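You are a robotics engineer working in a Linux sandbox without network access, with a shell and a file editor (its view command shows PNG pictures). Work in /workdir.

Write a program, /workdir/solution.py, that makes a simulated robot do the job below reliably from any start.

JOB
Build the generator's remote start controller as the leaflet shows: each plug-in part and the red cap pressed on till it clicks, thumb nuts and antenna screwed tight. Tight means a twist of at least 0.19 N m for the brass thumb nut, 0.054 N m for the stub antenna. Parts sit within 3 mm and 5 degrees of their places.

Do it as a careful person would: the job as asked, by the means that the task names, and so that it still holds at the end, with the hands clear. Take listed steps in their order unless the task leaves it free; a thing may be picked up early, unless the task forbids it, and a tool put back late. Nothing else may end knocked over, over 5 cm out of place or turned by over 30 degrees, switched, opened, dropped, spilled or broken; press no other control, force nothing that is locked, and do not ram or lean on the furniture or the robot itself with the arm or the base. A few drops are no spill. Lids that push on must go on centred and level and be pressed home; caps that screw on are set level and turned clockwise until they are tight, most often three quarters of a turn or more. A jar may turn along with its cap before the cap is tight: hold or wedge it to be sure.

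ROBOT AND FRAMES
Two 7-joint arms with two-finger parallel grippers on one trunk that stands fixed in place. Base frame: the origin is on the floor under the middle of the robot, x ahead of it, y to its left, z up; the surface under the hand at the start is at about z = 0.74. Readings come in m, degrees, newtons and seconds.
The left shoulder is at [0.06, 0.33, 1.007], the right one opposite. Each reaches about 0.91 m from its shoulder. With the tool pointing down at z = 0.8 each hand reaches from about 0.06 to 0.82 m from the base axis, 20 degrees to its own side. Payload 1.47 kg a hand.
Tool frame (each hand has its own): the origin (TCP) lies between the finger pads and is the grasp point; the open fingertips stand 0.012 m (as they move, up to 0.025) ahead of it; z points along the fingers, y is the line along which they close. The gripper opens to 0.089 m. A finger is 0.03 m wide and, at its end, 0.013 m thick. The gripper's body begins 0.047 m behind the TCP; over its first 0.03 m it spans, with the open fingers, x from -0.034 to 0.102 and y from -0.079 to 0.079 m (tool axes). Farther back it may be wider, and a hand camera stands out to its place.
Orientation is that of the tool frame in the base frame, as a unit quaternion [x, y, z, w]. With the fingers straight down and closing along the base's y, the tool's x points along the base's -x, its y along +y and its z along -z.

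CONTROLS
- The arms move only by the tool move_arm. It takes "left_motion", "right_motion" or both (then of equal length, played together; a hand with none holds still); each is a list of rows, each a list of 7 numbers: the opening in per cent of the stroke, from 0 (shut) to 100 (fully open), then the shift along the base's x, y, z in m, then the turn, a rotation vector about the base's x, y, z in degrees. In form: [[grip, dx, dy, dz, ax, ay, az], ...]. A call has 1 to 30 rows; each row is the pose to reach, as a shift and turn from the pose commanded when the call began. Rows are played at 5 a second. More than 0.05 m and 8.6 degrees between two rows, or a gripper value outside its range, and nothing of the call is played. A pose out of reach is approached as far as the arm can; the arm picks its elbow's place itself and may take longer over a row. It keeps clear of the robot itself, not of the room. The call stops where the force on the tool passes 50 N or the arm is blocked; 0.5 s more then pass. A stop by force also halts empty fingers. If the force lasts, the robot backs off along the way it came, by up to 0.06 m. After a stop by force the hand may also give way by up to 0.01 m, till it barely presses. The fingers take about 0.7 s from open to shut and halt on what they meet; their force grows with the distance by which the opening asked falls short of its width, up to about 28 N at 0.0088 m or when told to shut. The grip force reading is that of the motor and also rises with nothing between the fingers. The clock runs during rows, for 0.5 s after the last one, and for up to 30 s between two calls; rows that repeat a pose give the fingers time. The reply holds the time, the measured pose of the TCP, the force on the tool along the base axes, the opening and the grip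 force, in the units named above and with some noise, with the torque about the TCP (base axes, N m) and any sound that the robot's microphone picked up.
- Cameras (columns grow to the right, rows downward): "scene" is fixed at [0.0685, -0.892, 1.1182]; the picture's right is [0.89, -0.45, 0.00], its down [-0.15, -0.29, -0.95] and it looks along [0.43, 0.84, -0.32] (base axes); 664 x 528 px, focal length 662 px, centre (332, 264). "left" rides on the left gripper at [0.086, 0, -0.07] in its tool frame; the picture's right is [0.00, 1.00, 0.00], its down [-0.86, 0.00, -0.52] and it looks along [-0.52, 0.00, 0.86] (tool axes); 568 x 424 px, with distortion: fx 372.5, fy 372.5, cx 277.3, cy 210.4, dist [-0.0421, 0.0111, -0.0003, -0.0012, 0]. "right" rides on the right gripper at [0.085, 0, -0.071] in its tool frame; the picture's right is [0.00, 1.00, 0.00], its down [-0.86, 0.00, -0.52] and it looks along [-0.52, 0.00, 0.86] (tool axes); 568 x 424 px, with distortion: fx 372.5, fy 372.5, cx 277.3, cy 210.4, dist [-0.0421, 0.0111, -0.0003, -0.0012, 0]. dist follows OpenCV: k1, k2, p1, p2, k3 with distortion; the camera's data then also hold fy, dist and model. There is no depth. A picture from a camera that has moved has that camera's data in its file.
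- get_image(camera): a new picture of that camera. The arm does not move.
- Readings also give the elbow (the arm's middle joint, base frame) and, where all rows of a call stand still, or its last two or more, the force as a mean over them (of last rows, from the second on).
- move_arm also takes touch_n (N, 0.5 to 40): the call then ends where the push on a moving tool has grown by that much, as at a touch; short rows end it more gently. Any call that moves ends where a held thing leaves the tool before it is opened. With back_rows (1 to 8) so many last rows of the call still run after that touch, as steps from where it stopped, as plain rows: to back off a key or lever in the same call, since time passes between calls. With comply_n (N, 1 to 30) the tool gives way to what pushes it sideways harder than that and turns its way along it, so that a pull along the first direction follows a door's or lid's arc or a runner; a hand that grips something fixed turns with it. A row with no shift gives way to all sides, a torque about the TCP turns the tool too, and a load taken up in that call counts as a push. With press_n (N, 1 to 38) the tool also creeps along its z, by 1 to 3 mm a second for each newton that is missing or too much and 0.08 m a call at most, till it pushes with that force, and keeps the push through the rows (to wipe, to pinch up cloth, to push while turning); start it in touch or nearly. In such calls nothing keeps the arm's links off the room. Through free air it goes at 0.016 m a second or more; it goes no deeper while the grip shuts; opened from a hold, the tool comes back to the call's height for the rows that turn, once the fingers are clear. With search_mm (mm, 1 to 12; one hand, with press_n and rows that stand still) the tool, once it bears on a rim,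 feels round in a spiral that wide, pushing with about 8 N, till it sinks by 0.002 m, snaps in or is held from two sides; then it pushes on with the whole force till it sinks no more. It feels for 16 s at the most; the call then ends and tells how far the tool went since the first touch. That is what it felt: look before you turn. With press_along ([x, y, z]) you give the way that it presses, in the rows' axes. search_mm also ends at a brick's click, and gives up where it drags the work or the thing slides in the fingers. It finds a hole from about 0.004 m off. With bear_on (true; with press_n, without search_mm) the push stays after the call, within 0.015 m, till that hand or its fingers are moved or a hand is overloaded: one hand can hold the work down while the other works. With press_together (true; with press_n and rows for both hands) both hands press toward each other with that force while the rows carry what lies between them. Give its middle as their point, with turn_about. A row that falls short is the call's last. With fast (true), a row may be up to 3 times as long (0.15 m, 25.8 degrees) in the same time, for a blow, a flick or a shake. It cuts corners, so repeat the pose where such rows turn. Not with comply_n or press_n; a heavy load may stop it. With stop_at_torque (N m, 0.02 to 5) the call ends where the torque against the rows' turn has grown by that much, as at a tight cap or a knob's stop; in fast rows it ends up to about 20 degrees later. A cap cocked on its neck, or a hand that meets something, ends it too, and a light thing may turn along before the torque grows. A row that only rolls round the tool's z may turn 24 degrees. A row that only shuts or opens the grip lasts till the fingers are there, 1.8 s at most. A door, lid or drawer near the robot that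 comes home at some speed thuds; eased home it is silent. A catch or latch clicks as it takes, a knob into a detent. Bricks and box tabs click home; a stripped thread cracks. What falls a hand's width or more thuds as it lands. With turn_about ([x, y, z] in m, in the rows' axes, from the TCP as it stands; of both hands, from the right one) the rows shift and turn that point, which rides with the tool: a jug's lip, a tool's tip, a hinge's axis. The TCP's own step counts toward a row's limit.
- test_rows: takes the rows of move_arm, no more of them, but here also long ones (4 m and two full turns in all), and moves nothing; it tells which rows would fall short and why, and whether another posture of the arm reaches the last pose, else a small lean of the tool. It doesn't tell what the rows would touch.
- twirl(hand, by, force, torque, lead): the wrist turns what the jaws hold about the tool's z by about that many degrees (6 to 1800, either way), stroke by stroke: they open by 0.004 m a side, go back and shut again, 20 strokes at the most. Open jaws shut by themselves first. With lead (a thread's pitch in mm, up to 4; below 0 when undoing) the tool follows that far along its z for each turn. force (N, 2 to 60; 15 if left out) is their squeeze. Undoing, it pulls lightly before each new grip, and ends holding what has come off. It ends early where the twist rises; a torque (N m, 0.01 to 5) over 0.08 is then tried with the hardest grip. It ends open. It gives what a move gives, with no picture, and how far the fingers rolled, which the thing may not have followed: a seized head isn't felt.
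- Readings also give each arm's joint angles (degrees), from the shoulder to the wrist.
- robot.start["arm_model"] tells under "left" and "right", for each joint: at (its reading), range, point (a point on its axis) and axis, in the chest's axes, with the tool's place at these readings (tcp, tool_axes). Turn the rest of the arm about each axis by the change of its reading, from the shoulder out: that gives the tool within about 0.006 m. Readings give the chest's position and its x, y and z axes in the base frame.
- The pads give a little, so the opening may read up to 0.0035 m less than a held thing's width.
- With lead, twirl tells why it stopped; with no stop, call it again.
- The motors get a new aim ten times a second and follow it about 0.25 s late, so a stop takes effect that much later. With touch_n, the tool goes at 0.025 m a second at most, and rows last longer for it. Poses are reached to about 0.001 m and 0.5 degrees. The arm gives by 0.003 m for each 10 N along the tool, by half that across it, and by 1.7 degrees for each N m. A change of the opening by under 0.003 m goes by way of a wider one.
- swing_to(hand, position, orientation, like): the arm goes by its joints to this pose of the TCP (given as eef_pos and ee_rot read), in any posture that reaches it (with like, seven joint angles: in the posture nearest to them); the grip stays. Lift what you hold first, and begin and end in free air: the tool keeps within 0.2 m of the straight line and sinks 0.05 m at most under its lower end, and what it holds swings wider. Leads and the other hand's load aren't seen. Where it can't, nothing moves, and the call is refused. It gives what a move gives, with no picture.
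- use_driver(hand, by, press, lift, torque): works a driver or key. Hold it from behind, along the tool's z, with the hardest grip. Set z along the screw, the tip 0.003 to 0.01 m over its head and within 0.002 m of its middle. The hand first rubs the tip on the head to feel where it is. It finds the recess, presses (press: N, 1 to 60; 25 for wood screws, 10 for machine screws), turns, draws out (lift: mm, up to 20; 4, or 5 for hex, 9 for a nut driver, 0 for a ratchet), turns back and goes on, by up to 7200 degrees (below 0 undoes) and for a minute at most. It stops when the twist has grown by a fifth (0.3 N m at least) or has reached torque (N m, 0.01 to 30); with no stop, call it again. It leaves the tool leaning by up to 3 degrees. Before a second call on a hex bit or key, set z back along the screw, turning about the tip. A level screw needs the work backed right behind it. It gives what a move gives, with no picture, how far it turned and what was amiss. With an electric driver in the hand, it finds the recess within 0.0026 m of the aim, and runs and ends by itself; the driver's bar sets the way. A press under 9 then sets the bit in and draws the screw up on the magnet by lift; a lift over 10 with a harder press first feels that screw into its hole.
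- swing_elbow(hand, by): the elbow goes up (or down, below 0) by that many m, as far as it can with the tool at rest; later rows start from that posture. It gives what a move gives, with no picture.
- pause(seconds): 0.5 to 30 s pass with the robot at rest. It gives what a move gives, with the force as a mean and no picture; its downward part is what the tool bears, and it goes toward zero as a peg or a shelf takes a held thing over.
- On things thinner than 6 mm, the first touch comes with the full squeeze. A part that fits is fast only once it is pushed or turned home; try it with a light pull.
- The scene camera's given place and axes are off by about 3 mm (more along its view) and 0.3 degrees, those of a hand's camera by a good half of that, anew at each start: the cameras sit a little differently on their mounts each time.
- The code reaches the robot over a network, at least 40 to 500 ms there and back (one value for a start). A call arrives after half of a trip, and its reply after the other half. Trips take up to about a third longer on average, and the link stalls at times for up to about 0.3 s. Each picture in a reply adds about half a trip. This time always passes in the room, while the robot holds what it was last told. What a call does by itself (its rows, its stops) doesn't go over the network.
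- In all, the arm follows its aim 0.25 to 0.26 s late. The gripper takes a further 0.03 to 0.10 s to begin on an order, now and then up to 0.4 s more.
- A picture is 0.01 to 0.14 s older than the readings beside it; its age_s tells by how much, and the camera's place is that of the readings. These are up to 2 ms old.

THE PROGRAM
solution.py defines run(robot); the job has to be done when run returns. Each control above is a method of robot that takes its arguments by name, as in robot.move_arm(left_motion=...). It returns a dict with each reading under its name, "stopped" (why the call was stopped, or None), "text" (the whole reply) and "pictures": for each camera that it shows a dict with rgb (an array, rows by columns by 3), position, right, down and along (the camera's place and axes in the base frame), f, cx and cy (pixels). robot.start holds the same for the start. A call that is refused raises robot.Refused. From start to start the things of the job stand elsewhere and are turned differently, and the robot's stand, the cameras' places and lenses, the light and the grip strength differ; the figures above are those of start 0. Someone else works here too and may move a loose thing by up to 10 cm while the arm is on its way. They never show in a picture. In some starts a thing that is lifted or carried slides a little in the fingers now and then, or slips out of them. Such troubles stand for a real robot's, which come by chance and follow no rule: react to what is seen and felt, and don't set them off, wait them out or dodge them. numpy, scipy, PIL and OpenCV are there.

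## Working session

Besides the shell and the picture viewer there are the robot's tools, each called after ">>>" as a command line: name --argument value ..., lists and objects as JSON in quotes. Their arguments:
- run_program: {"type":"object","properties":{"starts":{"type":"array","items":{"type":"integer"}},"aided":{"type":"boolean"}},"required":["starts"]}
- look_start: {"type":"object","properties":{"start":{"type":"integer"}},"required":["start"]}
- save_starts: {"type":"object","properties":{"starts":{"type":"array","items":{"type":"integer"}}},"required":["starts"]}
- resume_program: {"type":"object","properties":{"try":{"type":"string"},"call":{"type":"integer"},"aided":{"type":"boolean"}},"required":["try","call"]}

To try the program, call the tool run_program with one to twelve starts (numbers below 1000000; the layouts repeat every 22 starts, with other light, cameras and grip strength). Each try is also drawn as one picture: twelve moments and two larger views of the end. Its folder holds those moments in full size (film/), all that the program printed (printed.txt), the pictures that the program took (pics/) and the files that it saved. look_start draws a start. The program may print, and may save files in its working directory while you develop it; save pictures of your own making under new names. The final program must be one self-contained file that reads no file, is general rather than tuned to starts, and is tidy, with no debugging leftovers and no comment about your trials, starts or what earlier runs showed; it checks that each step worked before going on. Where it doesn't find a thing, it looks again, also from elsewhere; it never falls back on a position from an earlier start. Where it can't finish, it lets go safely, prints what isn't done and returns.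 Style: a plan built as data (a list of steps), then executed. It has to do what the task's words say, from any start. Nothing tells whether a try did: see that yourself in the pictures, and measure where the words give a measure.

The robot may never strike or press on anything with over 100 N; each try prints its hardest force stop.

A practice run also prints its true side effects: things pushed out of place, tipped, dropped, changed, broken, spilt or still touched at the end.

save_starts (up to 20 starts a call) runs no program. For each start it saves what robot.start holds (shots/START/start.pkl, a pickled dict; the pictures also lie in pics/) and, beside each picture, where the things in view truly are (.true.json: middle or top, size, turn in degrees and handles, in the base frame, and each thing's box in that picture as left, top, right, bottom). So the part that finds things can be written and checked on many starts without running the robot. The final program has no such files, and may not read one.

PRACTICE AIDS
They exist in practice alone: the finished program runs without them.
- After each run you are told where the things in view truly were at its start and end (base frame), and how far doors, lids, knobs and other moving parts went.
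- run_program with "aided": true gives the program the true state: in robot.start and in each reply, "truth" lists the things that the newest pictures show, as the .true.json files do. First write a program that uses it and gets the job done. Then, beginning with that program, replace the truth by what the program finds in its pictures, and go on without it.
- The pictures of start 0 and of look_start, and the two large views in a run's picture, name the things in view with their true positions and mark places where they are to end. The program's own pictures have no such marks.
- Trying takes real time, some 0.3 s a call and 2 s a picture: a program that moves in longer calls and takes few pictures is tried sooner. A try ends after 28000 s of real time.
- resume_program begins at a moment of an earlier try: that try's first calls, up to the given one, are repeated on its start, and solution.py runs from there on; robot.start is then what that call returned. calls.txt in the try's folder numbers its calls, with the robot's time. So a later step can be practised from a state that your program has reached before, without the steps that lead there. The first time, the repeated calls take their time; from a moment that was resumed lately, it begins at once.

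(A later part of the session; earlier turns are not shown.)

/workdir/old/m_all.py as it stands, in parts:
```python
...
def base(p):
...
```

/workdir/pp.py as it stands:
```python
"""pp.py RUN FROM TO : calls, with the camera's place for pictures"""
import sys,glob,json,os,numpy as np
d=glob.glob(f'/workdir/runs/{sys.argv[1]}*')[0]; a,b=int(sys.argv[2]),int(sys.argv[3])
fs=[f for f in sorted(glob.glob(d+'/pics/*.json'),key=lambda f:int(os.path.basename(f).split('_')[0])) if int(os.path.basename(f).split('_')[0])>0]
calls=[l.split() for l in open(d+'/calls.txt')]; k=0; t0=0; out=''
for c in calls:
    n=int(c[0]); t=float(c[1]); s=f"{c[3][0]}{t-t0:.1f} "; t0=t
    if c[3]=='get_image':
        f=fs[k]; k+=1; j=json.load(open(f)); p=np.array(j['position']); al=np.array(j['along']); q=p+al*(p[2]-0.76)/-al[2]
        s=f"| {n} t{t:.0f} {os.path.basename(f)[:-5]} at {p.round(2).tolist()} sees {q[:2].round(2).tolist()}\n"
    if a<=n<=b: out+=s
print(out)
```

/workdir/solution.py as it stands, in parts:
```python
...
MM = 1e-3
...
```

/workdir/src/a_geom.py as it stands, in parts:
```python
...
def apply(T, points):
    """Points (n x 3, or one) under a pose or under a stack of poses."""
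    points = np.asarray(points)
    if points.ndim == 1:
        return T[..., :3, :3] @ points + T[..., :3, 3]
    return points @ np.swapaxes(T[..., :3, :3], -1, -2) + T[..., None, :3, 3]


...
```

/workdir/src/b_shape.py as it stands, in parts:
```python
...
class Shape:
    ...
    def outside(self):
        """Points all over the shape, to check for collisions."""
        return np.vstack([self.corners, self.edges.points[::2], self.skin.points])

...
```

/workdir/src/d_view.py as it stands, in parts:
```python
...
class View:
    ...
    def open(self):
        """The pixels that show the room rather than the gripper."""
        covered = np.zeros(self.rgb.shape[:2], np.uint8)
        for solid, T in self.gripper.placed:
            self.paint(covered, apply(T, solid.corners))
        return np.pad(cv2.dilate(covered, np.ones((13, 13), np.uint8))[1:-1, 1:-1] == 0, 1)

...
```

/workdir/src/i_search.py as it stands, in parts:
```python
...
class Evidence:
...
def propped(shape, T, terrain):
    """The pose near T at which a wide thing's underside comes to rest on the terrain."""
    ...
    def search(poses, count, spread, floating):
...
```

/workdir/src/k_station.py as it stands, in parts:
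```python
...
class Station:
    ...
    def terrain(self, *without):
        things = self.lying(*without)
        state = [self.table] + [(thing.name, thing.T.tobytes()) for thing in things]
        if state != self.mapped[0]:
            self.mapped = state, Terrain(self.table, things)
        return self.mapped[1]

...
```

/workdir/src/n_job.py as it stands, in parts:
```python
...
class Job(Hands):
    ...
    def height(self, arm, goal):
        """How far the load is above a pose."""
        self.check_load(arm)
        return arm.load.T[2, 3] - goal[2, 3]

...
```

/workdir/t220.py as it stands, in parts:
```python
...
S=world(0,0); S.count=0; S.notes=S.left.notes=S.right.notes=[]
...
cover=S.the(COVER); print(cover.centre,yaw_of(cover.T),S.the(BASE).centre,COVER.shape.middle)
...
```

```bash
cd /workdir; for d in runs/033_* runs/037_* runs/041_*; do python3 pp.py $(basename $d) 1 2000 > /tmp/pp_$(basename $d).txt 2>/dev/null; done; python3 - <<'E'
import glob,re,numpy as np
for f in sorted(glob.glob('/tmp/pp_0*.txt')):
    L=[l for l in open(f) if 'sees' in l]; see=[np.array(eval(l.split('sees ')[1])) for l in L]
    for k,l in enumerate(L):
        calls=l.split('|')[0].split(); t=''.join(c[0] for c in calls)
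        if k>2 and re.fullmatch(r'm[sm]{1,5}?mms(ms)?mm[ms]{1,5}',t) and 't' not in t and len(t)<17:
            two=bool(re.search('mmsmsmm',t)); same=np.linalg.norm(see[k]-see[k-2])<0.025
            print(f[8:-4],l.split('|')[1].split()[0],'two' if two else 'one','SAME' if same else '',see[k-1],see[k],' '.join(calls))
E
cat >> t220.py <<'E'
cover.T=found; sh=cover.shape; feet=sh.outside[sh.outside[:,2]<sh.low[2]+MM]; print(len(feet),sh.low,sh.high,feet.min(0),feet.max(0)); h=S.terrain(cover).height(apply(found,feet)); print(np.unique(h.round(3),return_counts=True)); print(propped(sh,found,S.terrain(cover)), found, base.shape.low,base.shape.high, base.T)
E
timeout 100 python3 t220.py | tail -16; cat /tmp/sim_a.txt
```

```text
033_start186 144 one  [ 0.49 -0.  ] [0.51 0.  ] m7.2 m0.8 m0.9 m1.4 m3.1 s0.8 m1.3 m1.2 s2.7 s5.6 m0.8
033_start186 369 two  [ 0.49 -0.45] [ 0.66 -0.48] m1.7 m0.9 m0.8 m1.3 m10.3 s0.7 m1.6 s0.9 m0.9 m1.2 s2.6 s6.0 m0.8
033_start186 401 two  [0.5  0.12] [ 0.36 -0.26] m1.5 m0.8 m0.8 m1.2 m17.2 s0.9 m1.6 s0.9 m1.0 m1.2 m1.4 s2.3 m1.0 m0.8
033_start186 452 two  [0.49 0.  ] [ 0.56 -0.18] m1.6 m0.8 m0.8 m1.4 m17.3 s0.8 m1.6 s0.8 m1.0 m1.2 s5.4 m0.8
033_start186 500 one  [ 0.49 -0.02] [ 0.43 -0.48] m1.5 m0.8 m0.8 m1.2 m16.4 s0.8 m1.2 m1.2 s5.6 m0.7
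033_start186 550 one  [0.45 0.03] [ 0.64 -0.25] m1.6 m0.8 m0.8 m1.2 m2.4 s0.8 m1.0 m1.2 m1.2 s3.4 m0.8
033_start186 598 one  [ 0.45 -0.02] [ 0.37 -0.13] m2.0 m0.8 m0.8 m1.4 m8.3 s0.8 m1.0 m1.2 s1.9 m0.8
033_start186 626 one  [ 0.45 -0.06] [ 0.69 -0.26] m2.0 m0.8 m0.8 m1.4 m6.7 s0.8 m1.0 m1.2 s3.7 s6.0 m0.7
033_start186 682 two  [0.53 0.02] [ 0.54 -0.49] m1.6 m0.8 m0.8 m1.1 m6.9 s0.8 m1.5 s0.9 m0.9 m1.2 s4.5 m0.8
033_start186 708 two  [ 0.53 -0.02] [ 0.61 -0.16] m1.6 m0.8 m0.8 m1.3 m17.2 s0.8 m1.6 s0.9 m1.0 m1.2 s5.2 m0.9
033_start186 777 two  [ 0.55 -0.07] [0.74 0.02] m1.8 m0.8 m0.8 m1.3 m8.0 s0.8 m1.6 s0.8 m1.4 m1.2 s5.5 s6.2 m0.8
033_start186 998 one  [0.43 0.11] [0.72 0.42] m1.4 m0.8 m0.8 m1.3 m2.1 s0.8 m1.0 m1.2 s3.8 m0.8
033_start187 419 one  [ 0.55 -0.08] [ 0.55 -0.18] m1.8 m0.9 m1.0 m1.7 m17.6 s1.0 m1.1 m1.4 s3.0 s5.6 m1.0
033_start187 447 one  [0.55 0.05] [ 0.76 -0.42] m1.7 m1.0 m0.9 m1.6 m15.6 s1.0 m1.1 m1.4 s4.1 s6.2 m1.0
033_start187 475 two  [0.55 0.03] [ 0.45 -0.46] m2.0 m0.9 m1.0 m1.4 m17.4 s1.0 m1.8 s0.9 m1.5 m1.4 s5.5 m1.0
033_start187 532 two  [0.55 0.01] [ 0.43 -0.48] m1.8 m0.9 m1.0 m1.5 m17.4 s1.0 m1.7 s1.0 m1.2 m1.3 m1.4 s5.8 m1.2 m0.9
033_start187 656 one  [ 0.5  -0.01] [ 0.59 -0.45] m2.0 m1.0 m1.4 m8.5 s1.0 m1.3 m1.4 s3.8 s6.3 m0.9
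033_start187 684 one  [ 0.5  -0.05] [ 0.65 -0.24] m2.0 m0.9 m1.6 m8.9 s0.9 m1.2 m1.4 s6.6 m0.9
033_start187 800 two  [ 0.59 -0.06] [0.78 0.01] m2.2 m1.0 m1.0 m1.4 m17.4 s1.0 m1.7 s1.0 m1.5 m1.4 s5.3 m0.9
033_start187 1140 one  [0.5  0.09] [0.75 0.37] m1.9 m0.9 m2.1 m4.7 s0.9 m1.5 m1.4 s4.9 m1.2
033_start188 439 one  [ 0.45 -0.02] [ 0.69 -0.32] m1.8 m0.8 m0.9 m1.3 m14.2 s0.9 m1.0 m1.3 m1.2 s2.7 m0.8 m0.9
033_start188 467 one  [ 0.45 -0.09] [ 0.32 -0.25] m1.7 m0.9 m1.3 m14.4 s0.9 m1.0 m1.3 m4.4 m3.9 m4.3 m0.8
033_start188 495 two  [ 0.45 -0.11] [ 0.32 -0.05] m1.6 m0.9 m0.8 m1.4 m13.5 s0.9 m1.6 s0.9 m1.1 m1.2 m1.3 s6.8 m0.9
033_start188 568 one  [ 0.4  -0.12] [ 0.43 -0.56] m2.2 m0.9 m0.8 m1.4 m8.7 s0.9 m1.1 m1.2 m1.2 s2.9 m0.8
033_start188 592 one  [ 0.4  -0.17] [ 0.5 -0.3] m2.1 m0.8 m0.9 m1.4 m6.0 s1.0 m1.0 m1.2 s2.5 m0.9
033_start188 678 two  [ 0.48 -0.12] [ 0.54 -0.6 ] m2.0 m0.8 m0.9 m1.4 m7.0 s0.9 m1.6 s0.9 m1.1 m1.2 s5.1 m0.8
033_start188 727 two  [ 0.49 -0.17] [ 0.7  -0.08] m2.0 m0.9 m0.8 m1.2 m9.3 s0.9 m1.6 s1.0 m1.1 m1.3 s4.2 m1.0
033_start188 1012 one  [ 0.35 -0.07] [0.65 0.26] m2.6 s1.4 m2.8 m1.7 s0.9 m2.0 m1.3 s2.8 m0.8
033_start189 101 one  [ 0.49 -0.1 ] [ 0.51 -0.1 ] m7.9 m0.8 m0.9 m2.1 m6.8 s0.9 m1.0 m1.2 s3.4 s5.7 m0.8
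033_start189 369 two  [ 0.5  -0.01] [ 0.78 -0.35] m1.7 m0.8 m0.8 m1.4 m4.7 s0.9 m1.6 s0.9 m1.3 m1.2 m1.2 s5.8 m0.9 m0.9
033_start189 419 two  [0.5  0.03] [ 0.55 -0.57] m1.7 m0.8 m0.8 m1.4 m2.3 s0.8 m1.7 s0.8 m1.0 m1.3 s5.6 m0.8
033_start189 473 two  [ 0.49 -0.1 ] [ 0.37 -0.44] m1.5 m0.8 m0.8 m1.5 m12.3 s0.8 m1.7 s0.8 m1.1 m1.2 s2.7 m0.9
033_start189 514 two  [0.5  0.08] [ 0.39 -0.56] m1.4 m0.9 m1.4 m17.2 s0.8 m1.6 s0.9 m1.0 m1.3 s4.8 m0.9
033_start189 541 one  [ 0.45 -0.03] [ 0.71 -0.4 ] m1.9 m0.8 m0.8 m1.3 m2.2 s0.9 m1.0 m1.2 s5.3 m0.8
033_start189 591 one  [ 0.45 -0.12] [ 0.38 -0.29] m1.9 m0.8 m0.8 m1.4 m5.7 s0.9 m1.0 m1.2 s5.2 m0.8
033_start189 618 one  [ 0.45 -0.15] [ 0.45 -0.23] m2.1 m0.9 m0.8 m1.4 m5.9 s0.9 m1.3 m1.3 s2.2 m0.8
033_start189 644 two  [ 0.54 -0.03] [ 0.75 -0.31] m2.0 m0.8 m0.8 m1.1 m7.3 s0.9 m1.6 s0.8 m1.4 m1.2 s5.0 m0.9
033_start189 987 one  [ 0.48 -0.01] [0.72 0.29] m1.3 m0.9 m0.8 m1.9 m1.8 s0.8 m1.2 m1.3 m1.0 s2.4 m0.8
033_start190 384 two  [0.55 0.06] [ 0.48 -0.54] m2.1 m1.2 m1.8 m17.6 s1.2 m1.9 s1.2 m1.3 m1.6 s5.8 m1.2
033_start190 415 two  [0.55 0.2 ] [ 0.61 -0.24] m2.1 m1.2 m1.8 m16.4 s1.2 m1.9 s1.2 m1.4 m1.5 m1.4 s5.4 m1.1 m1.2
033_start190 512 one SAME [ 0.55 -0.07] [ 0.54 -0.07] m2.1 m1.1 m1.2 m1.7 m7.8 s1.1 m1.6 m2.0 m1.2 m1.3
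033_start190 526 two  [ 0.54 -0.07] [ 0.8  -0.26] m1.9 m1.2 m1.1 m1.9 m17.6 s1.1 m2.0 s1.2 m1.5 m1.6 s2.7 m1.2 m1.1
033_start190 603 one  [ 0.48 -0.07] [ 0.72 -0.38] m2.5 m1.1 m1.2 m1.7 m7.6 s1.2 m1.5 m1.5 m1.4 s1.9 m1.2
033_start190 629 one  [ 0.5  -0.11] [ 0.55 -0.55] m2.5 m1.1 m1.8 m6.4 s1.2 m1.4 m1.7 s6.5 m1.2
033_start190 658 two  [0.58 0.02] [ 0.54 -0.24] m2.4 m1.2 m1.2 m1.7 m8.5 s1.2 m1.9 s1.2 m1.3 m1.6 s5.1 m1.1
033_start190 803 two  [ 0.6  -0.07] [ 0.5  -0.55] m2.1 m1.1 m1.7 m17.6 s1.1 m2.0 s1.2 m1.3 m1.6 s2.1 m1.1
033_start190 1096 one  [0.48 0.05] [0.8  0.34] m2.1 m1.2 m1.1 m1.7 m3.6 s1.1 m1.4 m1.5 s3.6 s6.4 m1.1
033_start191 334 two  [0.55 0.07] [ 0.76 -0.3 ] m1.8 m1.1 m1.1 m1.7 m17.4 s1.0 m1.9 s1.0 m1.3 m1.4 s6.1 m1.8 m1.7
033_start191 365 two  [0.55 0.02] [ 0.69 -0.4 ] m2.0 m1.0 m1.5 m17.5 s1.0 m1.8 s1.1 m1.2 m1.5 s6.2 m0.9
033_start191 419 two  [ 0.55 -0.05] [ 0.41 -0.15] m1.7 m1.1 m1.0 m1.5 m2.9 s1.0 m1.8 s1.0 m1.1 m1.5 s5.9 m0.9
033_start191 570 two  [ 0.55 -0.04] [ 0.52 -0.24] m1.9 m1.2 m1.1 m1.4 m17.4 s1.1 m2.0 s1.0 m1.3 m1.6 s5.2 m1.0
033_start191 649 one  [ 0.49 -0.07] [ 0.45 -0.5 ] m2.3 m1.1 m1.0 m1.6 m7.6 s1.1 m1.2 m1.4 s4.8 m1.1
033_start191 675 one  [ 0.5  -0.11] [ 0.43 -0.34] m2.2 m1.0 m1.0 m1.5 m6.3 s1.0 m1.2 m1.4 s5.0 m1.1
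033_start191 702 one  [0.6  0.01] [ 0.69 -0.47] m2.1 m1.0 m1.4 m17.5 s1.0 m1.6 m1.4 s2.0 m1.0
033_start191 836 one  [ 0.59 -0.12] [ 0.79 -0.08] m2.3 m1.0 m1.0 m1.4 m17.7 s1.1 m1.2 m1.4 s5.3 m1.0
033_start191 863 one  [ 0.71 -0.05] [ 0.54 -0.02] m4.8 m1.0 m1.1 m1.6 m18.4 s1.1 m1.2 m1.4 s5.5 m1.0
033_start191 1107 one  [0.48 0.01] [0.82 0.3 ] m2.1 m1.1 m1.0 m2.1 m3.0 s1.0 m1.5 m1.5 s6.2 m1.0
033_start192 324 one SAME [0.5  0.16] [0.5  0.16] m1.7 m0.8 m0.9 m1.5 m17.3 s0.8 m1.3 m3.5 m1.0
033_start192 339 two  [0.5  0.16] [0.37 0.03] m1.7 m0.8 m0.8 m1.6 m2.8 s0.9 m1.6 s0.9 m1.3 m1.3 m1.2 s3.9 s2.7 m0.9
033_start192 387 two  [0.49 0.31] [ 0.37 -0.23] m1.5 m0.8 m0.9 m1.2 m17.1 s0.9 m1.6 s0.9 m1.0 m1.3 m1.2 s3.5 s2.3 m0.8
033_start192 416 two  [0.5  0.06] [ 0.75 -0.3 ] m1.6 m0.8 m0.9 m1.6 m12.2 s0.9 m1.7 s0.8 m1.1 m1.2 m1.1 s2.3 m0.8
033_start192 443 one  [0.49 0.06] [0.5  0.06] m1.7 m0.8 m0.9 m1.2 m10.3 s0.9 m1.2 m1.1 m1.1
033_start192 495 two  [ 0.5 -0. ] [ 0.48 -0.14] m1.7 m0.8 m0.9 m1.3 m4.1 s0.8 m1.7 s0.8 m1.0 m1.3 s3.9 s5.5 m0.9
033_start192 611 one  [0.45 0.03] [ 0.39 -0.15] m2.0 m0.9 m1.4 m7.7 s0.8 m1.1 m1.2 s3.7 m0.8
033_start192 729 two  [0.55 0.12] [ 0.73 -0.22] m1.9 m0.8 m0.9 m1.3 m17.2 s0.9 m1.6 s0.9 m1.2 m1.3 s5.4 m0.8
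033_start192 757 two  [0.54 0.08] [ 0.37 -0.29] m1.9 m0.8 m0.9 m1.2 m8.5 s0.8 m1.7 s0.9 m1.3 m1.2 s4.9 m0.9
033_start192 787 two  [0.54 0.04] [ 0.39 -0.44] m2.0 m1.0 m0.8 m1.3 m7.3 s0.8 m1.9 s0.8 m1.1 m1.4 s3.2 m1.6
033_start192 834 one  [ 0.55 -0.02] [ 0.55 -0.01] m1.6 m0.8 m1.2 m5.2 s0.9 m1.2 m1.8 m1.0
033_start192 848 two  [ 0.55 -0.01] [0.74 0.03] m1.6 m0.9 m0.8 m1.2 m8.4 s0.9 m1.7 s0.9 m1.3 m1.2 s5.3 s6.2 m0.8
033_start193 424 one  [0.34 0.1 ] [ 0.41 -0.47] m1.9 m1.0 m0.9 m1.8 m15.7 s1.0 m1.6 m1.3 s3.1 m1.0
033_start193 453 two  [0.35 0.17] [ 0.56 -0.41] m1.7 m1.0 m1.0 m1.3 m7.5 s1.1 m1.7 s1.0 m1.5 m1.4 s4.8 m1.0
033_start193 484 one  [0.34 0.02] [ 0.51 -0.28] m1.8 m1.0 m0.9 m1.7 m12.1 s1.0 m1.8 m1.4 m1.7 s6.0 m1.2 m1.0
033_start193 516 two  [ 0.35 -0.02] [ 0.5  -0.44] m1.8 m1.0 m0.9 m1.5 m2.9 s0.9 m1.8 s1.0 m1.1 m1.4 m2.1 s3.9 m2.0 m1.0
033_start193 597 one  [ 0.3  -0.03] [ 0.28 -0.16] m2.0 m1.0 m0.9 m1.5 m7.2 s1.0 m1.3 m1.4 m2.0 s3.2 m1.0 m1.0
033_start193 622 one  [ 0.3  -0.07] [ 0.34 -0.2 ] m2.3 m0.9 m1.0 m1.5 m5.6 s1.0 m1.2 m1.3 s3.5 m0.9
033_start193 679 one  [0.38 0.02] [ 0.24 -0.48] m1.9 m0.9 m1.5 m16.5 s1.0 m1.1 m1.4 s4.1 m1.0
033_start193 708 two  [ 0.4  -0.02] [ 0.31 -0.5 ] m2.2 m0.9 m1.0 m1.2 m8.9 s1.0 m1.7 s1.0 m1.4 m1.4 s7.0 m1.0
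033_start193 739 two  [ 0.4  -0.07] [ 0.58 -0.02] m2.1 m0.9 m1.0 m1.4 m8.5 s0.9 m1.8 s0.9 m1.2 m1.4 s6.0 s3.2 m1.7
033_start193 1069 one  [0.32 0.04] [0.56 0.36] m1.9 m1.0 m1.0 m1.3 m7.8 s0.9 m1.2 m1.4 s4.2 s2.0 m0.9
033_start194 426 two  [0.55 0.05] [ 0.57 -0.55] m1.7 m0.9 m0.9 m1.4 m3.0 s0.9 m1.7 s0.9 m1.1 m1.4 s6.1 m0.9
033_start194 456 two  [0.55 0.03] [ 0.82 -0.41] m1.7 m0.9 m0.9 m1.4 m17.3 s0.9 m1.7 s1.0 m1.0 m1.3 m2.1 s2.9 m0.9
033_start194 508 two  [ 0.55 -0.04] [ 0.67 -0.25] m1.8 m0.9 m1.2 m3.0 s1.0 m1.7 s0.9 m1.4 m1.3 s5.7 m0.9
033_start194 536 one  [0.5  0.03] [ 0.52 -0.2 ] m2.0 m0.9 m0.9 m1.5 m2.7 s1.0 m1.1 m1.2 s6.8 m0.9
033_start194 560 one  [ 0.5  -0.02] [ 0.73 -0.3 ] m2.0 m0.9 m1.5 m2.2 s1.0 m1.1 m1.3 s6.9 m0.9
033_start194 587 one  [ 0.5  -0.07] [ 0.51 -0.53] m2.1 m0.9 m0.9 m1.2 m9.9 s0.9 m1.4 m1.3 s3.0 m0.9
033_start194 613 one  [ 0.5  -0.12] [ 0.64 -0.19] m1.9 m0.9 m0.9 m1.3 m8.8 s0.9 m1.1 m1.3 s3.6 m0.9
033_start194 642 two  [0.59 0.02] [ 0.71 -0.39] m2.1 m0.9 m0.9 m1.3 m17.3 s1.0 m1.6 s1.0 m1.1 m1.3 s5.1 m0.9
033_start194 671 two  [ 0.58 -0.03] [ 0.67 -0.54] m2.1 m0.9 m0.9 m1.4 m8.1 s0.9 m1.8 s0.9 m1.3 m1.3 s5.1 m0.9
033_start194 718 two  [ 0.59 -0.06] [ 0.6  -0.54] m2.1 m0.9 m0.9 m1.3 m14.0 s0.9 m1.7 s1.1 m1.4 m1.3 s3.3 m0.9
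033_start194 1042 one  [0.48 0.06] [0.73 0.35] m2.0 m0.9 m1.5 m3.1 s0.9 m1.1 m1.3 s4.7 m0.9
037_start195 102 one  [0.54 0.  ] [ 0.55 -0.01] m7.7 m0.8 m0.8 m1.6 m18.8 s0.9 m1.0 m1.3 s3.1 m0.9
037_start195 347 two  [0.55 0.09] [ 0.41 -0.13] m2.0 m1.0 m0.8 m1.3 m17.5 s0.9 m1.6 s0.9 m1.0 m1.4 s6.0 m0.9
037_start195 397 two  [0.55 0.24] [ 0.42 -0.21] m1.9 m0.8 m1.5 m17.2 s0.9 m1.6 s0.8 m1.1 m1.2 s5.1 m0.9
037_start195 523 two  [ 0.55 -0.01] [ 0.56 -0.46] m2.0 m0.8 m0.9 m1.3 m14.9 s0.9 m1.6 s0.8 m1.4 m1.2 s5.2 m0.8
037_start195 651 one  [ 0.5  -0.02] [ 0.42 -0.45] m2.3 m0.8 m0.8 m1.3 m6.7 s0.9 m1.0 m1.4 s3.7 s2.2 m0.9
037_start195 676 one  [ 0.5  -0.07] [ 0.77 -0.2 ] m2.4 m0.8 m1.2 m10.9 s0.9 m1.0 m1.2 s3.6 m0.9
037_start195 735 two  [0.59 0.02] [ 0.68 -0.48] m2.1 m0.9 m0.8 m1.2 m17.2 s0.9 m1.6 s0.9 m1.0 m1.3 s5.2 m0.9
037_start195 761 two  [ 0.59 -0.02] [ 0.53 -0.19] m2.2 m0.8 m0.9 m1.4 m7.3 s0.9 m1.7 s0.8 m1.2 m1.3 s4.5 m0.8
037_start195 1111 one  [0.54 0.09] [0.75 0.39] m2.2 m0.9 m0.8 m1.9 m3.0 s0.8 m1.4 m1.3 s2.8 m0.9
037_start196 168 one  [ 0.54 -0.  ] [0.56 0.  ] m7.1 m0.8 m0.8 m1.4 m3.2 s0.8 m1.5 m1.2 s3.0 s5.5 m0.8
037_start196 392 two  [0.55 0.09] [ 0.46 -0.19] m2.0 m0.8 m0.8 m1.5 m17.2 s0.8 m1.6 s0.9 m1.4 m1.2 s5.8 m0.8
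037_start196 443 one  [0.55 0.07] [ 0.54 -0.48] m1.9 m0.8 m1.5 m17.2 s0.8 m1.0 m1.2 s3.9 s5.4 m0.8
037_start196 484 one  [0.55 0.01] [0.54 0.01] m1.9 m0.8 m0.8 m1.4 m17.2 s0.9 m1.2 m3.9 m1.0
037_start196 565 two  [ 0.55 -0.03] [ 0.62 -0.2 ] m2.0 m0.8 m0.8 m1.4 m10.0 s0.8 m1.6 s0.9 m1.0 m1.2 s2.7 s2.2 s6.1 m0.8
037_start196 695 one  [ 0.5  -0.02] [ 0.69 -0.38] m2.1 m0.8 m0.8 m1.3 m5.7 s0.8 m1.0 m1.3 s6.9 m0.8
037_start196 768 two  [0.6  0.06] [ 0.77 -0.25] m2.1 m0.8 m0.8 m1.3 m6.7 s0.8 m1.7 s0.8 m1.0 m1.2 s2.2 m0.8
037_start196 794 one  [0.59 0.03] [ 0.75 -0.35] m2.3 m0.8 m1.0 m1.3 m16.0 s0.8 m1.0 m1.2 s3.5 m0.8
037_start196 853 two  [ 0.6  -0.07] [ 0.79 -0.  ] m2.1 m0.9 m0.8 m1.1 m17.5 s0.8 m1.6 s0.9 m1.0 m1.2 s5.5 s6.1 m1.0
037_start196 1111 one  [0.49 0.06] [0.74 0.37] m2.0 m0.8 m0.8 m1.3 m3.4 s0.8 m1.3 m1.2 s2.3 m0.9
037_start205 380 two  [0.54 0.09] [ 0.4 -0.2] m2.3 m1.2 m1.2 m1.5 m17.9 s1.2 m2.0 s1.2 m1.4 m1.5 s2.8 m1.1
037_start205 409 one  [0.55 0.09] [ 0.57 -0.5 ] m2.6 m1.1 m1.7 m16.2 s1.2 m1.7 m1.7 s2.9 s2.6 s6.5 m1.2
037_start205 457 one  [0.54 0.  ] [ 0.72 -0.27] m2.4 m1.2 m1.1 m1.6 m17.8 s1.2 m1.3 m1.6 s6.4 m1.1
037_start205 488 two  [0.54 0.5 ] [ 0.71 -0.2 ] m2.1 m1.2 m1.1 m1.6 m4.6 s1.2 m2.1 s1.2 m1.5 m1.6 m2.1 s6.3 m1.1 m1.2
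037_start205 587 one  [ 0.5  -0.01] [ 0.53 -0.48] m2.9 m1.1 m1.2 m1.7 m10.3 s1.2 m1.7 m1.5 s6.5 m1.4
037_start205 613 one  [ 0.5  -0.07] [ 0.58 -0.16] m2.7 m1.1 m1.7 m9.9 s1.1 m1.4 m1.6 s3.5 m1.1
037_start205 641 two  [0.6  0.07] [ 0.67 -0.47] m2.6 m1.1 m1.5 m14.8 s1.1 m2.1 s1.1 m1.7 m1.6 s2.5 m1.2
037_start205 669 two  [0.6  0.02] [0.52 0.5 ] m2.6 m1.2 m1.8 m8.8 s1.2 m1.9 s1.3 m1.5 m1.6 s5.7 s2.1 m1.1
037_start205 717 one  [ 0.58 -0.05] [ 0.63 -0.2 ] m3.9 s2.1 m3.2 m2.0 s1.1 m1.6 m1.5 s3.3 s2.1 s5.6 m1.1
037_start205 787 two  [ 0.59 -0.07] [ 0.78 -0.01] m2.7 m1.2 m1.1 m1.7 m17.6 s1.1 m2.0 s1.2 m1.4 m1.5 s3.3 s7.3 m1.1
037_start205 1131 one  [0.53 0.09] [0.75 0.33] m2.3 m1.2 m1.6 m6.0 s1.1 m1.4 m1.5 s6.7 m1.1
037_start207 462 two  [ 0.49 -0.01] [ 0.46 -0.28] m1.9 m0.8 m1.6 m16.9 s0.9 m1.6 s0.9 m1.1 m1.3 s4.8 m0.9
037_start207 545 two  [ 0.49 -0.02] [ 0.64 -0.3 ] m2.1 m0.9 m0.8 m1.4 m17.3 s0.9 m1.9 s0.8 m1.1 m1.3 s5.7 m0.8
037_start207 578 two  [0.5  0.12] [ 0.76 -0.28] m1.9 m0.8 m0.9 m1.3 m13.0 s0.9 m1.6 s0.9 m1.3 m1.3 m1.2 s4.9 m1.0 m0.9
037_start207 704 one  [ 0.45 -0.07] [ 0.64 -0.48] m2.2 m0.8 m1.8 m1.7 s0.9 m1.0 m1.3 s3.1 s2.1 s6.1 m0.8
037_start207 758 one  [ 0.45 -0.17] [ 0.36 -0.41] m2.3 m0.9 m1.5 m5.1 s0.9 m1.2 m1.3 s5.4 m0.9
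037_start207 788 two  [ 0.54 -0.04] [ 0.42 -0.6 ] m2.3 m0.8 m0.9 m1.5 m17.3 s0.9 m1.6 s0.9 m1.1 m1.2 s2.3 m0.9
037_start207 817 two  [ 0.54 -0.08] [ 0.7  -0.39] m2.2 m0.9 m0.8 m1.3 m7.9 s0.9 m1.7 s0.9 m1.2 m1.5 m1.1 s2.4 m1.6
037_start207 892 two  [ 0.54 -0.12] [ 0.5  -0.58] m2.2 m0.9 m0.9 m1.2 m10.1 s0.9 m1.7 s0.9 m1.4 m1.5 s3.0 s2.9 s5.7 m0.8
037_start207 969 two  [ 0.54 -0.16] [ 0.75 -0.07] m2.1 m0.9 m0.9 m1.3 m8.7 s0.9 m1.6 s0.9 m1.0 m1.3 s4.7 m0.9
037_start207 1216 one  [0.43 0.01] [0.71 0.27] m1.9 m0.9 m1.3 m3.8 s0.8 m1.1 m1.3 s4.1 m0.9
037_start209 428 two  [ 0.54 -0.03] [ 0.55 -0.18] m1.8 m0.7 m0.8 m1.4 m11.8 s0.8 m1.5 s0.9 m1.1 m1.2 s2.7 s5.4 m0.8
037_start209 457 one  [0.54 0.04] [ 0.76 -0.42] m2.1 m0.7 m1.4 m14.9 s0.8 m0.9 m1.2 s4.0 s6.0 m0.8
037_start209 481 one  [0.55 0.04] [0.55 0.03] m1.9 m0.8 m1.1 m6.7 s0.8 m1.2 m1.1 m1.0
037_start209 492 one  [0.55 0.03] [ 0.45 -0.46] m1.8 m0.8 m0.7 m1.5 m15.2 s0.8 m1.0 m1.1 s5.4 m0.8
037_start209 653 one  [ 0.5  -0.01] [ 0.59 -0.45] m2.2 m0.7 m0.8 m1.2 m10.0 s0.8 m1.0 m1.2 s3.5 s6.1 m0.7
037_start209 681 one  [ 0.5  -0.05] [ 0.65 -0.24] m2.2 m0.7 m0.8 m1.4 m6.7 s0.8 m1.0 m1.2 s6.5 m0.7
037_start209 740 two  [0.62 0.02] [ 0.53 -0.33] m2.2 m0.8 m0.8 m1.2 m10.2 s0.8 m1.6 s0.8 m1.0 m1.2 s2.5 m1.5
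037_start209 800 two  [ 0.59 -0.07] [0.78 0.01] m2.2 m0.8 m0.7 m1.3 m17.2 s0.8 m1.5 s0.8 m1.2 m1.2 s5.1 m0.8
037_start209 1030 one  [0.49 0.09] [0.75 0.37] m1.7 m0.8 m0.8 m1.9 m2.5 s0.8 m1.2 m1.1 s4.8 m0.8
037_start213 537 one  [ 0.56 -0.01] [ 0.76 -0.3 ] m3.2 s1.8 m2.9 m1.8 s0.9 m1.4 m1.3 s3.6 m1.0 m0.9
037_start213 565 one  [0.55 0.04] [0.55 0.03] m2.0 m0.9 m1.0 m1.6 m17.4 s0.9 m1.4 m1.4 m1.1
037_start213 631 two  [ 0.55 -0.05] [ 0.41 -0.15] m1.8 m1.0 m1.0 m1.6 m15.2 s1.0 m1.7 s1.0 m1.1 m1.4 s5.6 m1.0
037_start213 744 one  [ 0.5  -0.08] [ 0.45 -0.5 ] m2.4 m0.9 m1.0 m1.3 m9.4 s0.9 m1.1 m1.4 s2.9 m1.0
037_start213 790 one  [ 0.5  -0.13] [ 0.43 -0.34] m2.4 m0.9 m1.5 m6.9 s1.0 m1.3 m1.4 s5.7 m1.0
037_start213 953 one  [ 0.59 -0.12] [ 0.59 -0.12] m2.3 m0.9 m1.0 m1.3 m8.3 s1.0 m1.5 m1.2 m0.9 m1.2
037_start213 966 two  [ 0.59 -0.12] [ 0.79 -0.08] m2.0 m1.0 m0.9 m1.4 m17.3 s0.9 m1.8 s1.0 m1.1 m1.4 s5.1 m0.9
037_start213 1210 one  [0.55 0.03] [0.82 0.3 ] m2.6 m1.0 m0.9 m2.0 m2.6 s1.0 m1.1 m1.4 m1.1 s1.6 s1.5 m1.0
037_start215 385 two  [0.34 0.15] [ 0.41 -0.47] m2.3 m0.9 m1.0 m1.3 m6.5 s1.0 m1.8 s1.0 m1.5 m1.4 s5.2 m1.0
037_start215 413 one  [0.34 0.17] [ 0.56 -0.41] m2.2 m1.0 m1.0 m1.5 m12.1 s1.0 m1.1 m1.4 s5.0 m0.9
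037_start215 442 one  [0.34 0.01] [ 0.51 -0.28] m2.2 m1.0 m1.4 m12.2 s1.0 m1.6 m1.4 m1.8 s3.5 s3.5 m1.4 m1.0
037_start215 470 one  [ 0.35 -0.01] [ 0.5  -0.44] m2.3 m0.9 m1.0 m1.6 m15.9 s1.0 m1.4 m1.4 m2.7 s1.9 s2.1 m2.1 m0.9
037_start215 498 one  [0.3  0.07] [ 0.22 -0.21] m2.5 m0.9 m1.6 m2.4 s1.0 m1.2 m1.3 m1.4 s6.2 m0.9
037_start215 549 one  [ 0.3  -0.02] [ 0.27 -0.16] m2.5 m1.0 m1.0 m1.4 m8.2 s1.0 m1.5 m1.4 m2.1 s2.2 s2.1 m1.0
037_start215 573 one  [ 0.3  -0.07] [ 0.34 -0.2 ] m2.6 m1.0 m1.3 m8.3 s1.0 m1.4 m1.4 s5.3 m0.9
037_start215 681 two  [ 0.4  -0.07] [ 0.58 -0.  ] m2.3 m1.0 m1.4 m8.1 s1.0 m1.8 s1.0 m1.5 m1.4 s1.7 m1.0
037_start215 709 one  [0.34 0.05] [ 0.35 -0.03] m5.9 m1.0 m1.0 m1.6 m18.6 s1.0 m1.2 m1.4 s4.5 m0.9
037_start215 947 one  [0.31 0.05] [0.56 0.39] m2.1 m1.0 m2.0 m1.8 s1.1 m1.2 m1.4 m1.3 s2.9 s3.0 s5.8 m1.0
041_start197 441 two  [0.45 0.09] [ 0.55 -0.15] m1.5 m1.1 m1.4 m4.9 s1.0 m1.9 s1.1 m1.2 m1.5 s6.0 m1.0
041_start197 497 two  [0.45 0.07] [ 0.73 -0.22] m1.6 m1.2 m1.1 m1.6 m12.5 s1.0 m1.9 s1.0 m1.6 m1.4 s3.9 s6.3 m1.0
041_start197 525 one  [0.45 0.2 ] [ 0.33 -0.27] m1.7 m1.1 m1.0 m1.7 m15.9 s1.1 m1.2 m1.4 m3.9 m3.8 m1.1 m1.0
041_start197 649 one  [0.4  0.07] [ 0.64 -0.3 ] m2.0 m1.0 m1.0 m1.6 m5.0 s1.0 m1.3 m1.4 s2.7 s6.2 m1.1
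041_start197 731 two  [ 0.38 -0.02] [0.55 0.38] m2.2 m1.0 m1.0 m1.4 m7.1 s1.1 m1.8 s1.1 m1.2 m1.4 s2.8 s2.2 m1.0
041_start197 759 one  [ 0.4  -0.06] [ 0.64 -0.25] m1.9 m1.0 m1.1 m1.6 m10.0 s1.0 m1.6 m1.4 s3.2 s3.0 s6.3 m1.0
041_start197 815 one  [0.5  0.02] [ 0.43 -0.49] m1.9 m1.0 m1.0 m1.6 m17.2 s1.3 m1.6 m1.4 s3.1 m1.7
041_start197 917 two  [ 0.5  -0.07] [ 0.71 -0.01] m1.9 m1.1 m1.0 m1.5 m17.4 s1.2 m1.8 s1.2 m1.2 m1.5 s5.5 s6.4 m1.0
041_start197 1366 one  [0.44 0.08] [0.74 0.38] m1.7 m1.0 m1.0 m1.6 m3.1 s1.1 m1.2 m1.4 m1.3 s1.8 s1.7 m1.0
041_start217 100 one  [ 0.54 -0.  ] [ 0.55 -0.02] m6.3 m0.9 m0.8 m2.1 m17.7 s0.9 m1.0 m1.2 s3.1 m0.9
041_start217 376 two  [0.55 0.26] [ 0.43 -0.21] m1.6 m0.9 m1.3 m4.8 s0.9 m1.7 s0.9 m1.5 m1.2 s5.1 m0.8
041_start217 494 two  [ 0.55 -0.01] [ 0.56 -0.46] m1.4 m0.9 m1.4 m17.3 s0.9 m1.7 s0.8 m1.1 m1.3 s5.1 m0.9
041_start217 565 one  [0.5  0.07] [ 0.56 -0.5 ] m1.7 m0.8 m0.9 m1.3 m4.3 s0.9 m1.0 m1.2 s3.0 s6.2 m0.8
041_start217 618 one  [ 0.5  -0.02] [ 0.42 -0.45] m1.8 m1.0 m0.8 m1.4 m8.7 s0.9 m1.4 m1.3 s3.7 s2.2 m0.9
041_start217 698 two  [0.59 0.02] [ 0.68 -0.48] m1.7 m0.8 m0.9 m1.3 m17.3 s0.8 m1.7 s0.9 m1.1 m1.2 s5.0 m0.8
041_start217 760 two  [ 0.62 -0.07] [0.79 0.  ] m1.9 m0.8 m0.9 m1.2 m17.2 s1.0 m1.6 s0.9 m1.0 m1.4 s2.4 m1.0
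041_start217 1063 one  [0.48 0.11] [0.75 0.39] m1.6 m0.8 m2.1 m7.2 s0.8 m1.1 m1.2 s3.8 m0.8
041_start218 404 two  [0.54 0.09] [ 0.46 -0.19] m1.6 m0.8 m0.8 m1.4 m17.2 s0.8 m1.6 s0.9 m0.9 m1.2 s6.4 m0.8
041_start218 496 two  [0.54 0.03] [ 0.62 -0.2 ] m1.5 m0.8 m0.8 m1.2 m12.1 s0.8 m1.6 s0.9 m1.0 m1.2 s5.6 m0.8
041_start218 567 two  [ 0.54 -0.02] [ 0.58 -0.14] m1.6 m0.8 m0.8 m1.4 m11.2 s0.8 m1.6 s0.8 m1.0 m1.2 s5.3 m0.8
041_start218 644 one  [ 0.5  -0.02] [ 0.69 -0.38] m1.7 m0.8 m0.8 m1.3 m8.6 s0.9 m1.0 m1.2 s6.8 m0.9
041_start218 692 one  [ 0.5  -0.06] [ 0.7 -0.2] m1.7 m0.8 m0.7 m1.4 m6.1 s0.8 m1.3 m1.2 s6.7 m0.8
041_start218 782 two  [ 0.61 -0.02] [ 0.69 -0.43] m1.6 m0.8 m1.3 m13.4 s0.8 m1.6 s0.9 m1.0 m1.2 m0.9 s1.9 m0.8
041_start218 1065 one  [0.49 0.08] [0.74 0.37] m1.4 m0.8 m0.9 m1.3 m3.8 s0.9 m1.0 m1.2 s3.6 m0.8
041_start219 419 two  [0.45 0.09] [ 0.55 -0.15] m1.7 m1.1 m1.1 m1.5 m17.7 s1.1 m1.9 s1.1 m1.3 m1.4 s6.0 m1.1
041_start219 472 two  [0.45 0.07] [ 0.73 -0.22] m1.8 m1.1 m1.0 m1.4 m5.4 s1.1 m1.9 s1.1 m1.3 m1.4 s3.8 s6.2 m1.1
041_start219 500 two  [0.44 0.2 ] [ 0.33 -0.27] m1.8 m1.1 m1.7 m17.5 s1.1 m1.9 s1.1 m1.6 m1.5 m4.0 m3.7 m1.1
041_start219 529 two  [0.44 0.  ] [ 0.59 -0.01] m1.9 m1.0 m1.1 m1.7 m17.7 s1.1 m1.8 s1.1 m1.4 m1.4 s5.0 m1.2 m1.0
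041_start219 622 one  [0.4  0.07] [ 0.64 -0.3 ] m1.9 m1.1 m1.0 m1.5 m3.6 s1.1 m1.5 m1.5 s2.8 s6.3 m1.1
041_start219 696 one  [ 0.4  -0.01] [0.55 0.38] m2.2 m1.1 m1.1 m1.6 m4.7 s1.1 m1.7 m1.5 s3.2 s2.2 m1.1
041_start219 723 one  [ 0.4  -0.06] [ 0.64 -0.25] m2.0 m1.0 m1.1 m1.6 m11.4 s1.1 m1.3 m1.4 s2.6 s2.2 s6.3 m1.1
041_start220 162 one  [0.5  0.05] [0.5  0.03] m6.9 m0.9 m0.8 m1.5 m8.8 s0.9 m1.0 m1.2 s6.2 m0.9
041_start220 479 one  [0.5  0.07] [ 0.66 -0.23] m1.3 m0.9 m1.5 m13.8 s0.8 m1.1 m1.2 s2.6 s6.0 m0.9
041_start220 555 two  [0.49 0.05] [ 0.46 -0.4 ] m1.5 m1.1 m0.8 m1.5 m17.3 s0.8 m1.7 s0.8 m1.1 m1.2 s5.7 m0.8
041_start220 606 two  [0.49 0.03] [ 0.71 -0.23] m1.4 m0.9 m0.8 m1.5 m14.6 s0.8 m1.7 s0.9 m1.0 m1.3 s6.0 m0.8
041_start220 658 one  [0.45 0.07] [ 0.4  -0.44] m1.7 m0.9 m0.8 m1.5 m2.2 s1.0 m1.2 m1.3 s4.9 m1.0
041_start220 683 one  [0.45 0.04] [ 0.65 -0.34] m1.6 m0.8 m1.4 m8.6 s0.8 m1.4 m1.2 s7.2 m0.8
041_start220 709 one  [ 0.45 -0.02] [ 0.72 -0.15] m1.7 m1.0 m1.5 m10.8 s0.9 m1.0 m1.3 s3.5 m0.8
041_start220 767 two  [0.54 0.08] [ 0.5  -0.44] m1.6 m0.9 m0.8 m1.3 m8.2 s0.9 m1.7 s0.8 m1.1 m1.2 s6.7 m0.8
041_start220 867 two  [ 0.53 -0.01] [0.74 0.06] m1.7 m0.9 m0.8 m1.5 m17.2 s0.9 m1.7 s0.8 m1.1 m1.2 s5.3 m0.9
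041_start221 121 two  [0.49 0.05] [0.49 0.05] m5.8 m0.8 m0.7 m1.5 m2.8 s0.8 m4.6 s0.7 m1.2 m1.1 m0.9
041_start221 132 one SAME [0.49 0.05] [0.5  0.03] m3.8 m0.8 m0.7 m1.4 m4.5 s0.7 m0.9 m1.2 s2.9 m0.8
041_start221 355 two  [0.5  0.16] [ 0.37 -0.24] m1.3 m0.8 m0.7 m1.4 m17.2 s0.8 m1.5 s0.8 m1.0 m1.3 s2.4 m0.8 m0.7
041_start221 382 two  [0.5  0.28] [ 0.55 -0.46] m1.2 m0.8 m1.2 m2.5 s0.7 m1.6 s0.7 m1.0 m1.1 s5.0 m0.8
041_start221 423 one  [0.5  0.16] [0.5  0.12] m1.3 m0.7 m0.8 m1.2 m17.2 s0.7 m1.1 m1.1 m1.0
041_start221 432 one  [0.5  0.12] [0.5  0.12] m1.4 m0.7 m1.5 m6.7 s0.8 m1.2 m1.0 m0.9
041_start221 499 two  [0.5  0.06] [ 0.52 -0.15] m1.4 m0.8 m1.0 m8.0 s0.7 m1.5 s0.8 m1.0 m1.1 m1.2 s1.6 s1.6 m1.1 m0.8
041_start221 530 two  [0.5  0.45] [ 0.37 -0.37] m1.2 m0.8 m1.2 m17.1 s0.8 m1.5 s0.8 m1.0 m1.1 m2.0 s1.7 s1.6 m0.9 m0.8
041_start221 605 one  [0.45 0.03] [ 0.35 -0.25] m1.5 m0.9 m0.7 m1.1 m5.9 s0.8 m1.1 m1.1 s2.8 m1.5
041_start221 630 one  [ 0.45 -0.02] [ 0.41 -0.14] m1.6 m0.8 m1.2 m6.1 s0.8 m1.2 m1.1 s3.1 m0.8
041_start221 661 two  [0.54 0.12] [ 0.73 -0.25] m1.5 m0.8 m1.1 m11.0 s0.8 m1.5 s0.8 m1.1 m1.2 s2.9 s5.9 m0.8
041_start221 750 one  [ 0.55 -0.02] [0.74 0.03] m1.6 m0.8 m0.7 m1.3 m15.9 s0.8 m1.0 m1.1 s5.4 s6.0 m0.8
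041_start221 995 one  [0.47 0.13] [0.7  0.38] m1.6 m0.7 m0.8 m1.9 m2.9 s0.8 m0.9 m1.3 s3.6 s3.4 m0.7
041_start222 410 one  [0.5  0.04] [ 0.41 -0.5 ] m1.6 m0.9 m0.9 m1.5 m16.6 s0.8 m1.1 m1.3 s3.4 s2.3 s5.8 m0.8
041_start222 441 two  [0.5  0.11] [ 0.75 -0.29] m1.6 m0.8 m0.9 m1.3 m17.2 s0.9 m1.7 s0.9 m1.0 m1.3 s5.3 m0.9 m0.9
041_start222 471 two  [ 0.49 -0.02] [ 0.58 -0.57] m1.4 m0.9 m1.4 m17.3 s0.9 m1.6 s0.9 m1.1 m1.2 s5.5 m0.9
041_start222 504 two  [ 0.49 -0.04] [ 0.6  -0.11] m1.4 m0.9 m1.0 m1.5 m17.3 s0.9 m1.7 s1.0 m1.2 m1.3 m1.4 s3.6 s3.5 m1.1 m0.9
041_start222 607 one  [0.45 0.02] [ 0.65 -0.29] m1.7 m0.8 m0.9 m1.4 m2.1 s0.9 m1.1 m1.3 s2.5 s6.1 m0.9
041_start222 658 one  [ 0.45 -0.07] [ 0.36 -0.52] m1.7 m0.9 m0.8 m1.4 m8.0 s0.9 m1.4 m1.3 s5.1 m0.8
041_start222 684 one  [ 0.45 -0.12] [ 0.73 -0.35] m1.7 m0.9 m0.9 m1.2 m8.3 s1.0 m1.2 m1.3 s3.2 m0.8
041_start222 714 one  [0.54 0.01] [ 0.67 -0.39] m1.6 m0.9 m0.9 m1.4 m17.2 s0.9 m1.2 m1.3 m1.0 s2.6 m1.6 m0.9
041_start222 744 two  [ 0.55 -0.03] [ 0.52 -0.54] m2.0 m0.9 m0.8 m1.2 m8.6 s0.9 m1.6 s0.9 m1.3 m1.3 s1.7 m0.9
041_start222 772 two  [ 0.53 -0.07] [ 0.66 -0.48] m1.6 m0.9 m0.9 m1.4 m17.3 s0.9 m1.7 s1.0 m1.0 m1.3 s5.0 m0.8
041_start222 862 two  [ 0.54 -0.12] [ 0.74 -0.04] m1.8 m0.9 m0.9 m1.4 m17.8 s0.9 m1.7 s0.9 m1.0 m1.3 s2.3 s2.1 s6.9 m0.9
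041_start222 1087 one  [0.48 0.03] [0.69 0.36] m1.4 m0.9 m1.3 m2.4 s0.9 m1.2 m1.3 s6.3 m0.8
041_start223 102 one  [ 0.54 -0.  ] [0.56 0.  ] m6.6 m0.9 m0.9 m1.6 m5.5 s0.9 m1.1 m1.3 s3.0 s5.5 m1.0
041_start223 379 two  [0.55 0.09] [ 0.65 -0.03] m1.6 m0.9 m0.9 m1.5 m2.8 s1.0 m1.7 s0.9 m1.1 m1.3 s6.5 m0.9
041_start223 440 two  [0.55 0.07] [ 0.42 -0.37] m1.5 m0.9 m0.9 m1.3 m5.2 s1.0 m1.6 s0.9 m1.1 m1.3 s3.6 s2.3 m0.8
041_start223 487 two  [0.55 0.21] [ 0.79 -0.32] m1.6 m0.9 m0.9 m1.5 m3.5 s0.9 m1.7 s0.9 m1.1 m1.4 s5.3 m0.8
041_start223 519 two  [ 0.55 -0.01] [ 0.59 -0.2 ] m1.4 m0.9 m1.5 m15.1 s1.0 m1.8 s0.9 m1.5 m1.3 m1.2 s3.8 s3.6 m1.0 m0.9
041_start223 643 one  [ 0.5  -0.02] [ 0.69 -0.38] m1.8 m0.9 m0.9 m1.4 m7.4 s1.0 m1.1 m1.3 s7.1 m0.9
041_start223 711 one  [ 0.5  -0.07] [ 0.47 -0.13] m1.8 m0.9 m1.4 m5.7 s1.0 m1.4 m1.3 s3.1 m0.9
041_start223 742 two  [0.59 0.07] [ 0.55 -0.47] m1.9 m0.9 m1.4 m10.0 s0.9 m1.7 s0.9 m1.2 m1.2 s5.7 s5.6 m0.9
041_start223 803 two  [ 0.6  -0.02] [ 0.66 -0.08] m1.7 m0.9 m0.9 m1.3 m8.2 s0.9 m1.7 s0.9 m1.1 m1.4 m1.2 s1.6 m0.9 m0.9
041_start223 1146 one  [0.48 0.11] [0.76 0.37] m1.6 m0.9 m1.6 m2.7 s0.9 m1.1 m1.3 s4.4 m0.9
041_start224 127 one  [0.49 0.  ] [ 0.5  -0.02] m6.4 m0.9 m0.8 m2.1 m9.5 s0.9 m1.0 m1.2 s3.0 m0.8
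041_start224 351 two  [0.5  0.13] [ 0.71 -0.38] m1.5 m0.8 m0.9 m1.5 m17.3 s0.9 m1.7 s0.9 m1.2 m1.3 m1.3 s6.3 m0.8
041_start224 401 two  [0.5  0.07] [ 0.55 -0.18] m1.3 m0.8 m0.9 m1.3 m17.2 s0.9 m1.6 s0.9 m1.0 m1.2 s5.4 m0.9
041_start224 477 two SAME [ 0.51 -0.03] [ 0.49 -0.05] m2.5 s1.2 m3.0 m1.6 s0.8 m1.7 s0.9 m1.2 m1.2 s5.9 m0.8
041_start224 514 two  [0.5  0.19] [ 0.38 -0.19] m1.2 m1.0 m1.2 m17.3 s0.9 m1.6 s0.9 m1.0 m1.2 m1.4 s1.9 s1.7 m2.1 m0.8
041_start224 568 one  [0.45 0.02] [ 0.37 -0.37] m1.7 m0.9 m0.8 m1.5 m2.3 s0.8 m1.0 m1.3 s3.5 s2.0 m0.8
041_start224 669 one  [ 0.45 -0.01] [ 0.72 -0.31] m1.7 m0.9 m0.9 m1.2 m7.8 s0.8 m1.4 m1.2 s3.8 s6.1 m0.8
041_start224 695 one  [ 0.45 -0.07] [ 0.71 -0.26] m1.6 m0.9 m1.2 m9.2 s0.8 m1.1 m1.2 s3.4 m0.8
041_start224 722 two  [0.54 0.07] [ 0.77 -0.22] m1.7 m0.8 m0.9 m1.3 m7.8 s0.9 m1.6 s0.9 m1.1 m1.2 s5.2 m0.8
041_start224 751 two  [0.54 0.01] [ 0.44 -0.49] m1.6 m1.0 m0.8 m1.4 m7.4 s0.8 m1.7 s0.8 m1.1 m1.2 s6.6 m0.8
041_start224 781 two  [ 0.55 -0.02] [ 0.58 -0.49] m1.7 m0.9 m0.9 m1.2 m6.7 s0.8 m1.7 s0.8 m1.1 m1.2 s2.4 m1.6
041_start224 810 two  [ 0.55 -0.07] [ 0.72 -0.01] m1.7 m0.9 m0.8 m1.1 m17.2 s0.9 m1.6 s0.9 m1.0 m1.2 s5.4 s6.1 m0.8
041_start224 837 one  [0.63 0.  ] [ 0.49 -0.03] m4.8 m0.9 m1.5 m8.3 s0.8 m1.0 m1.2 s5.3 m0.9
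041_start224 1035 one  [0.43 0.11] [0.7  0.41] m1.3 m0.8 m0.9 m1.4 m2.6 s0.9 m1.2 m1.3 s4.5 m0.9
 [ 1.     0.016 -0.     0.069]
 [-0.    -0.    -1.     0.837]
 [ 0.     0.     0.     1.   ]]
level 0.5432704649399963 [0.724 0.063 0.783] 2.2588727439225506e-06
522 [-0.162 -0.084  0.   ] [0.162 0.084 0.089] [-0.162 -0.084  0.   ] [0.162 0.084 0.001]
(array([0.74 , 0.75 , 0.756]), array([388,  29, 105]))
[[-0.016 -0.995  0.096  0.655]
 [ 1.    -0.016  0.004  0.069]
 [-0.002  0.096  0.995  0.748]
 [ 0.     0.     0.     1.   ]] [[-0.016 -1.     0.     0.655]
 [ 1.    -0.016  0.     0.069]
 [-0.     0.     1.     0.74 ]
 [ 0.     0.     0.     1.   ]] [-0.175 -0.1    0.   ] [0.175 0.1   0.043] [[ 0.001  1.     0.     0.495]
 [-1.     0.001 -0.     0.051]
 [-0.    -0.     1.     0.738]
 [ 0.     0.     0.     1.   ]]
```

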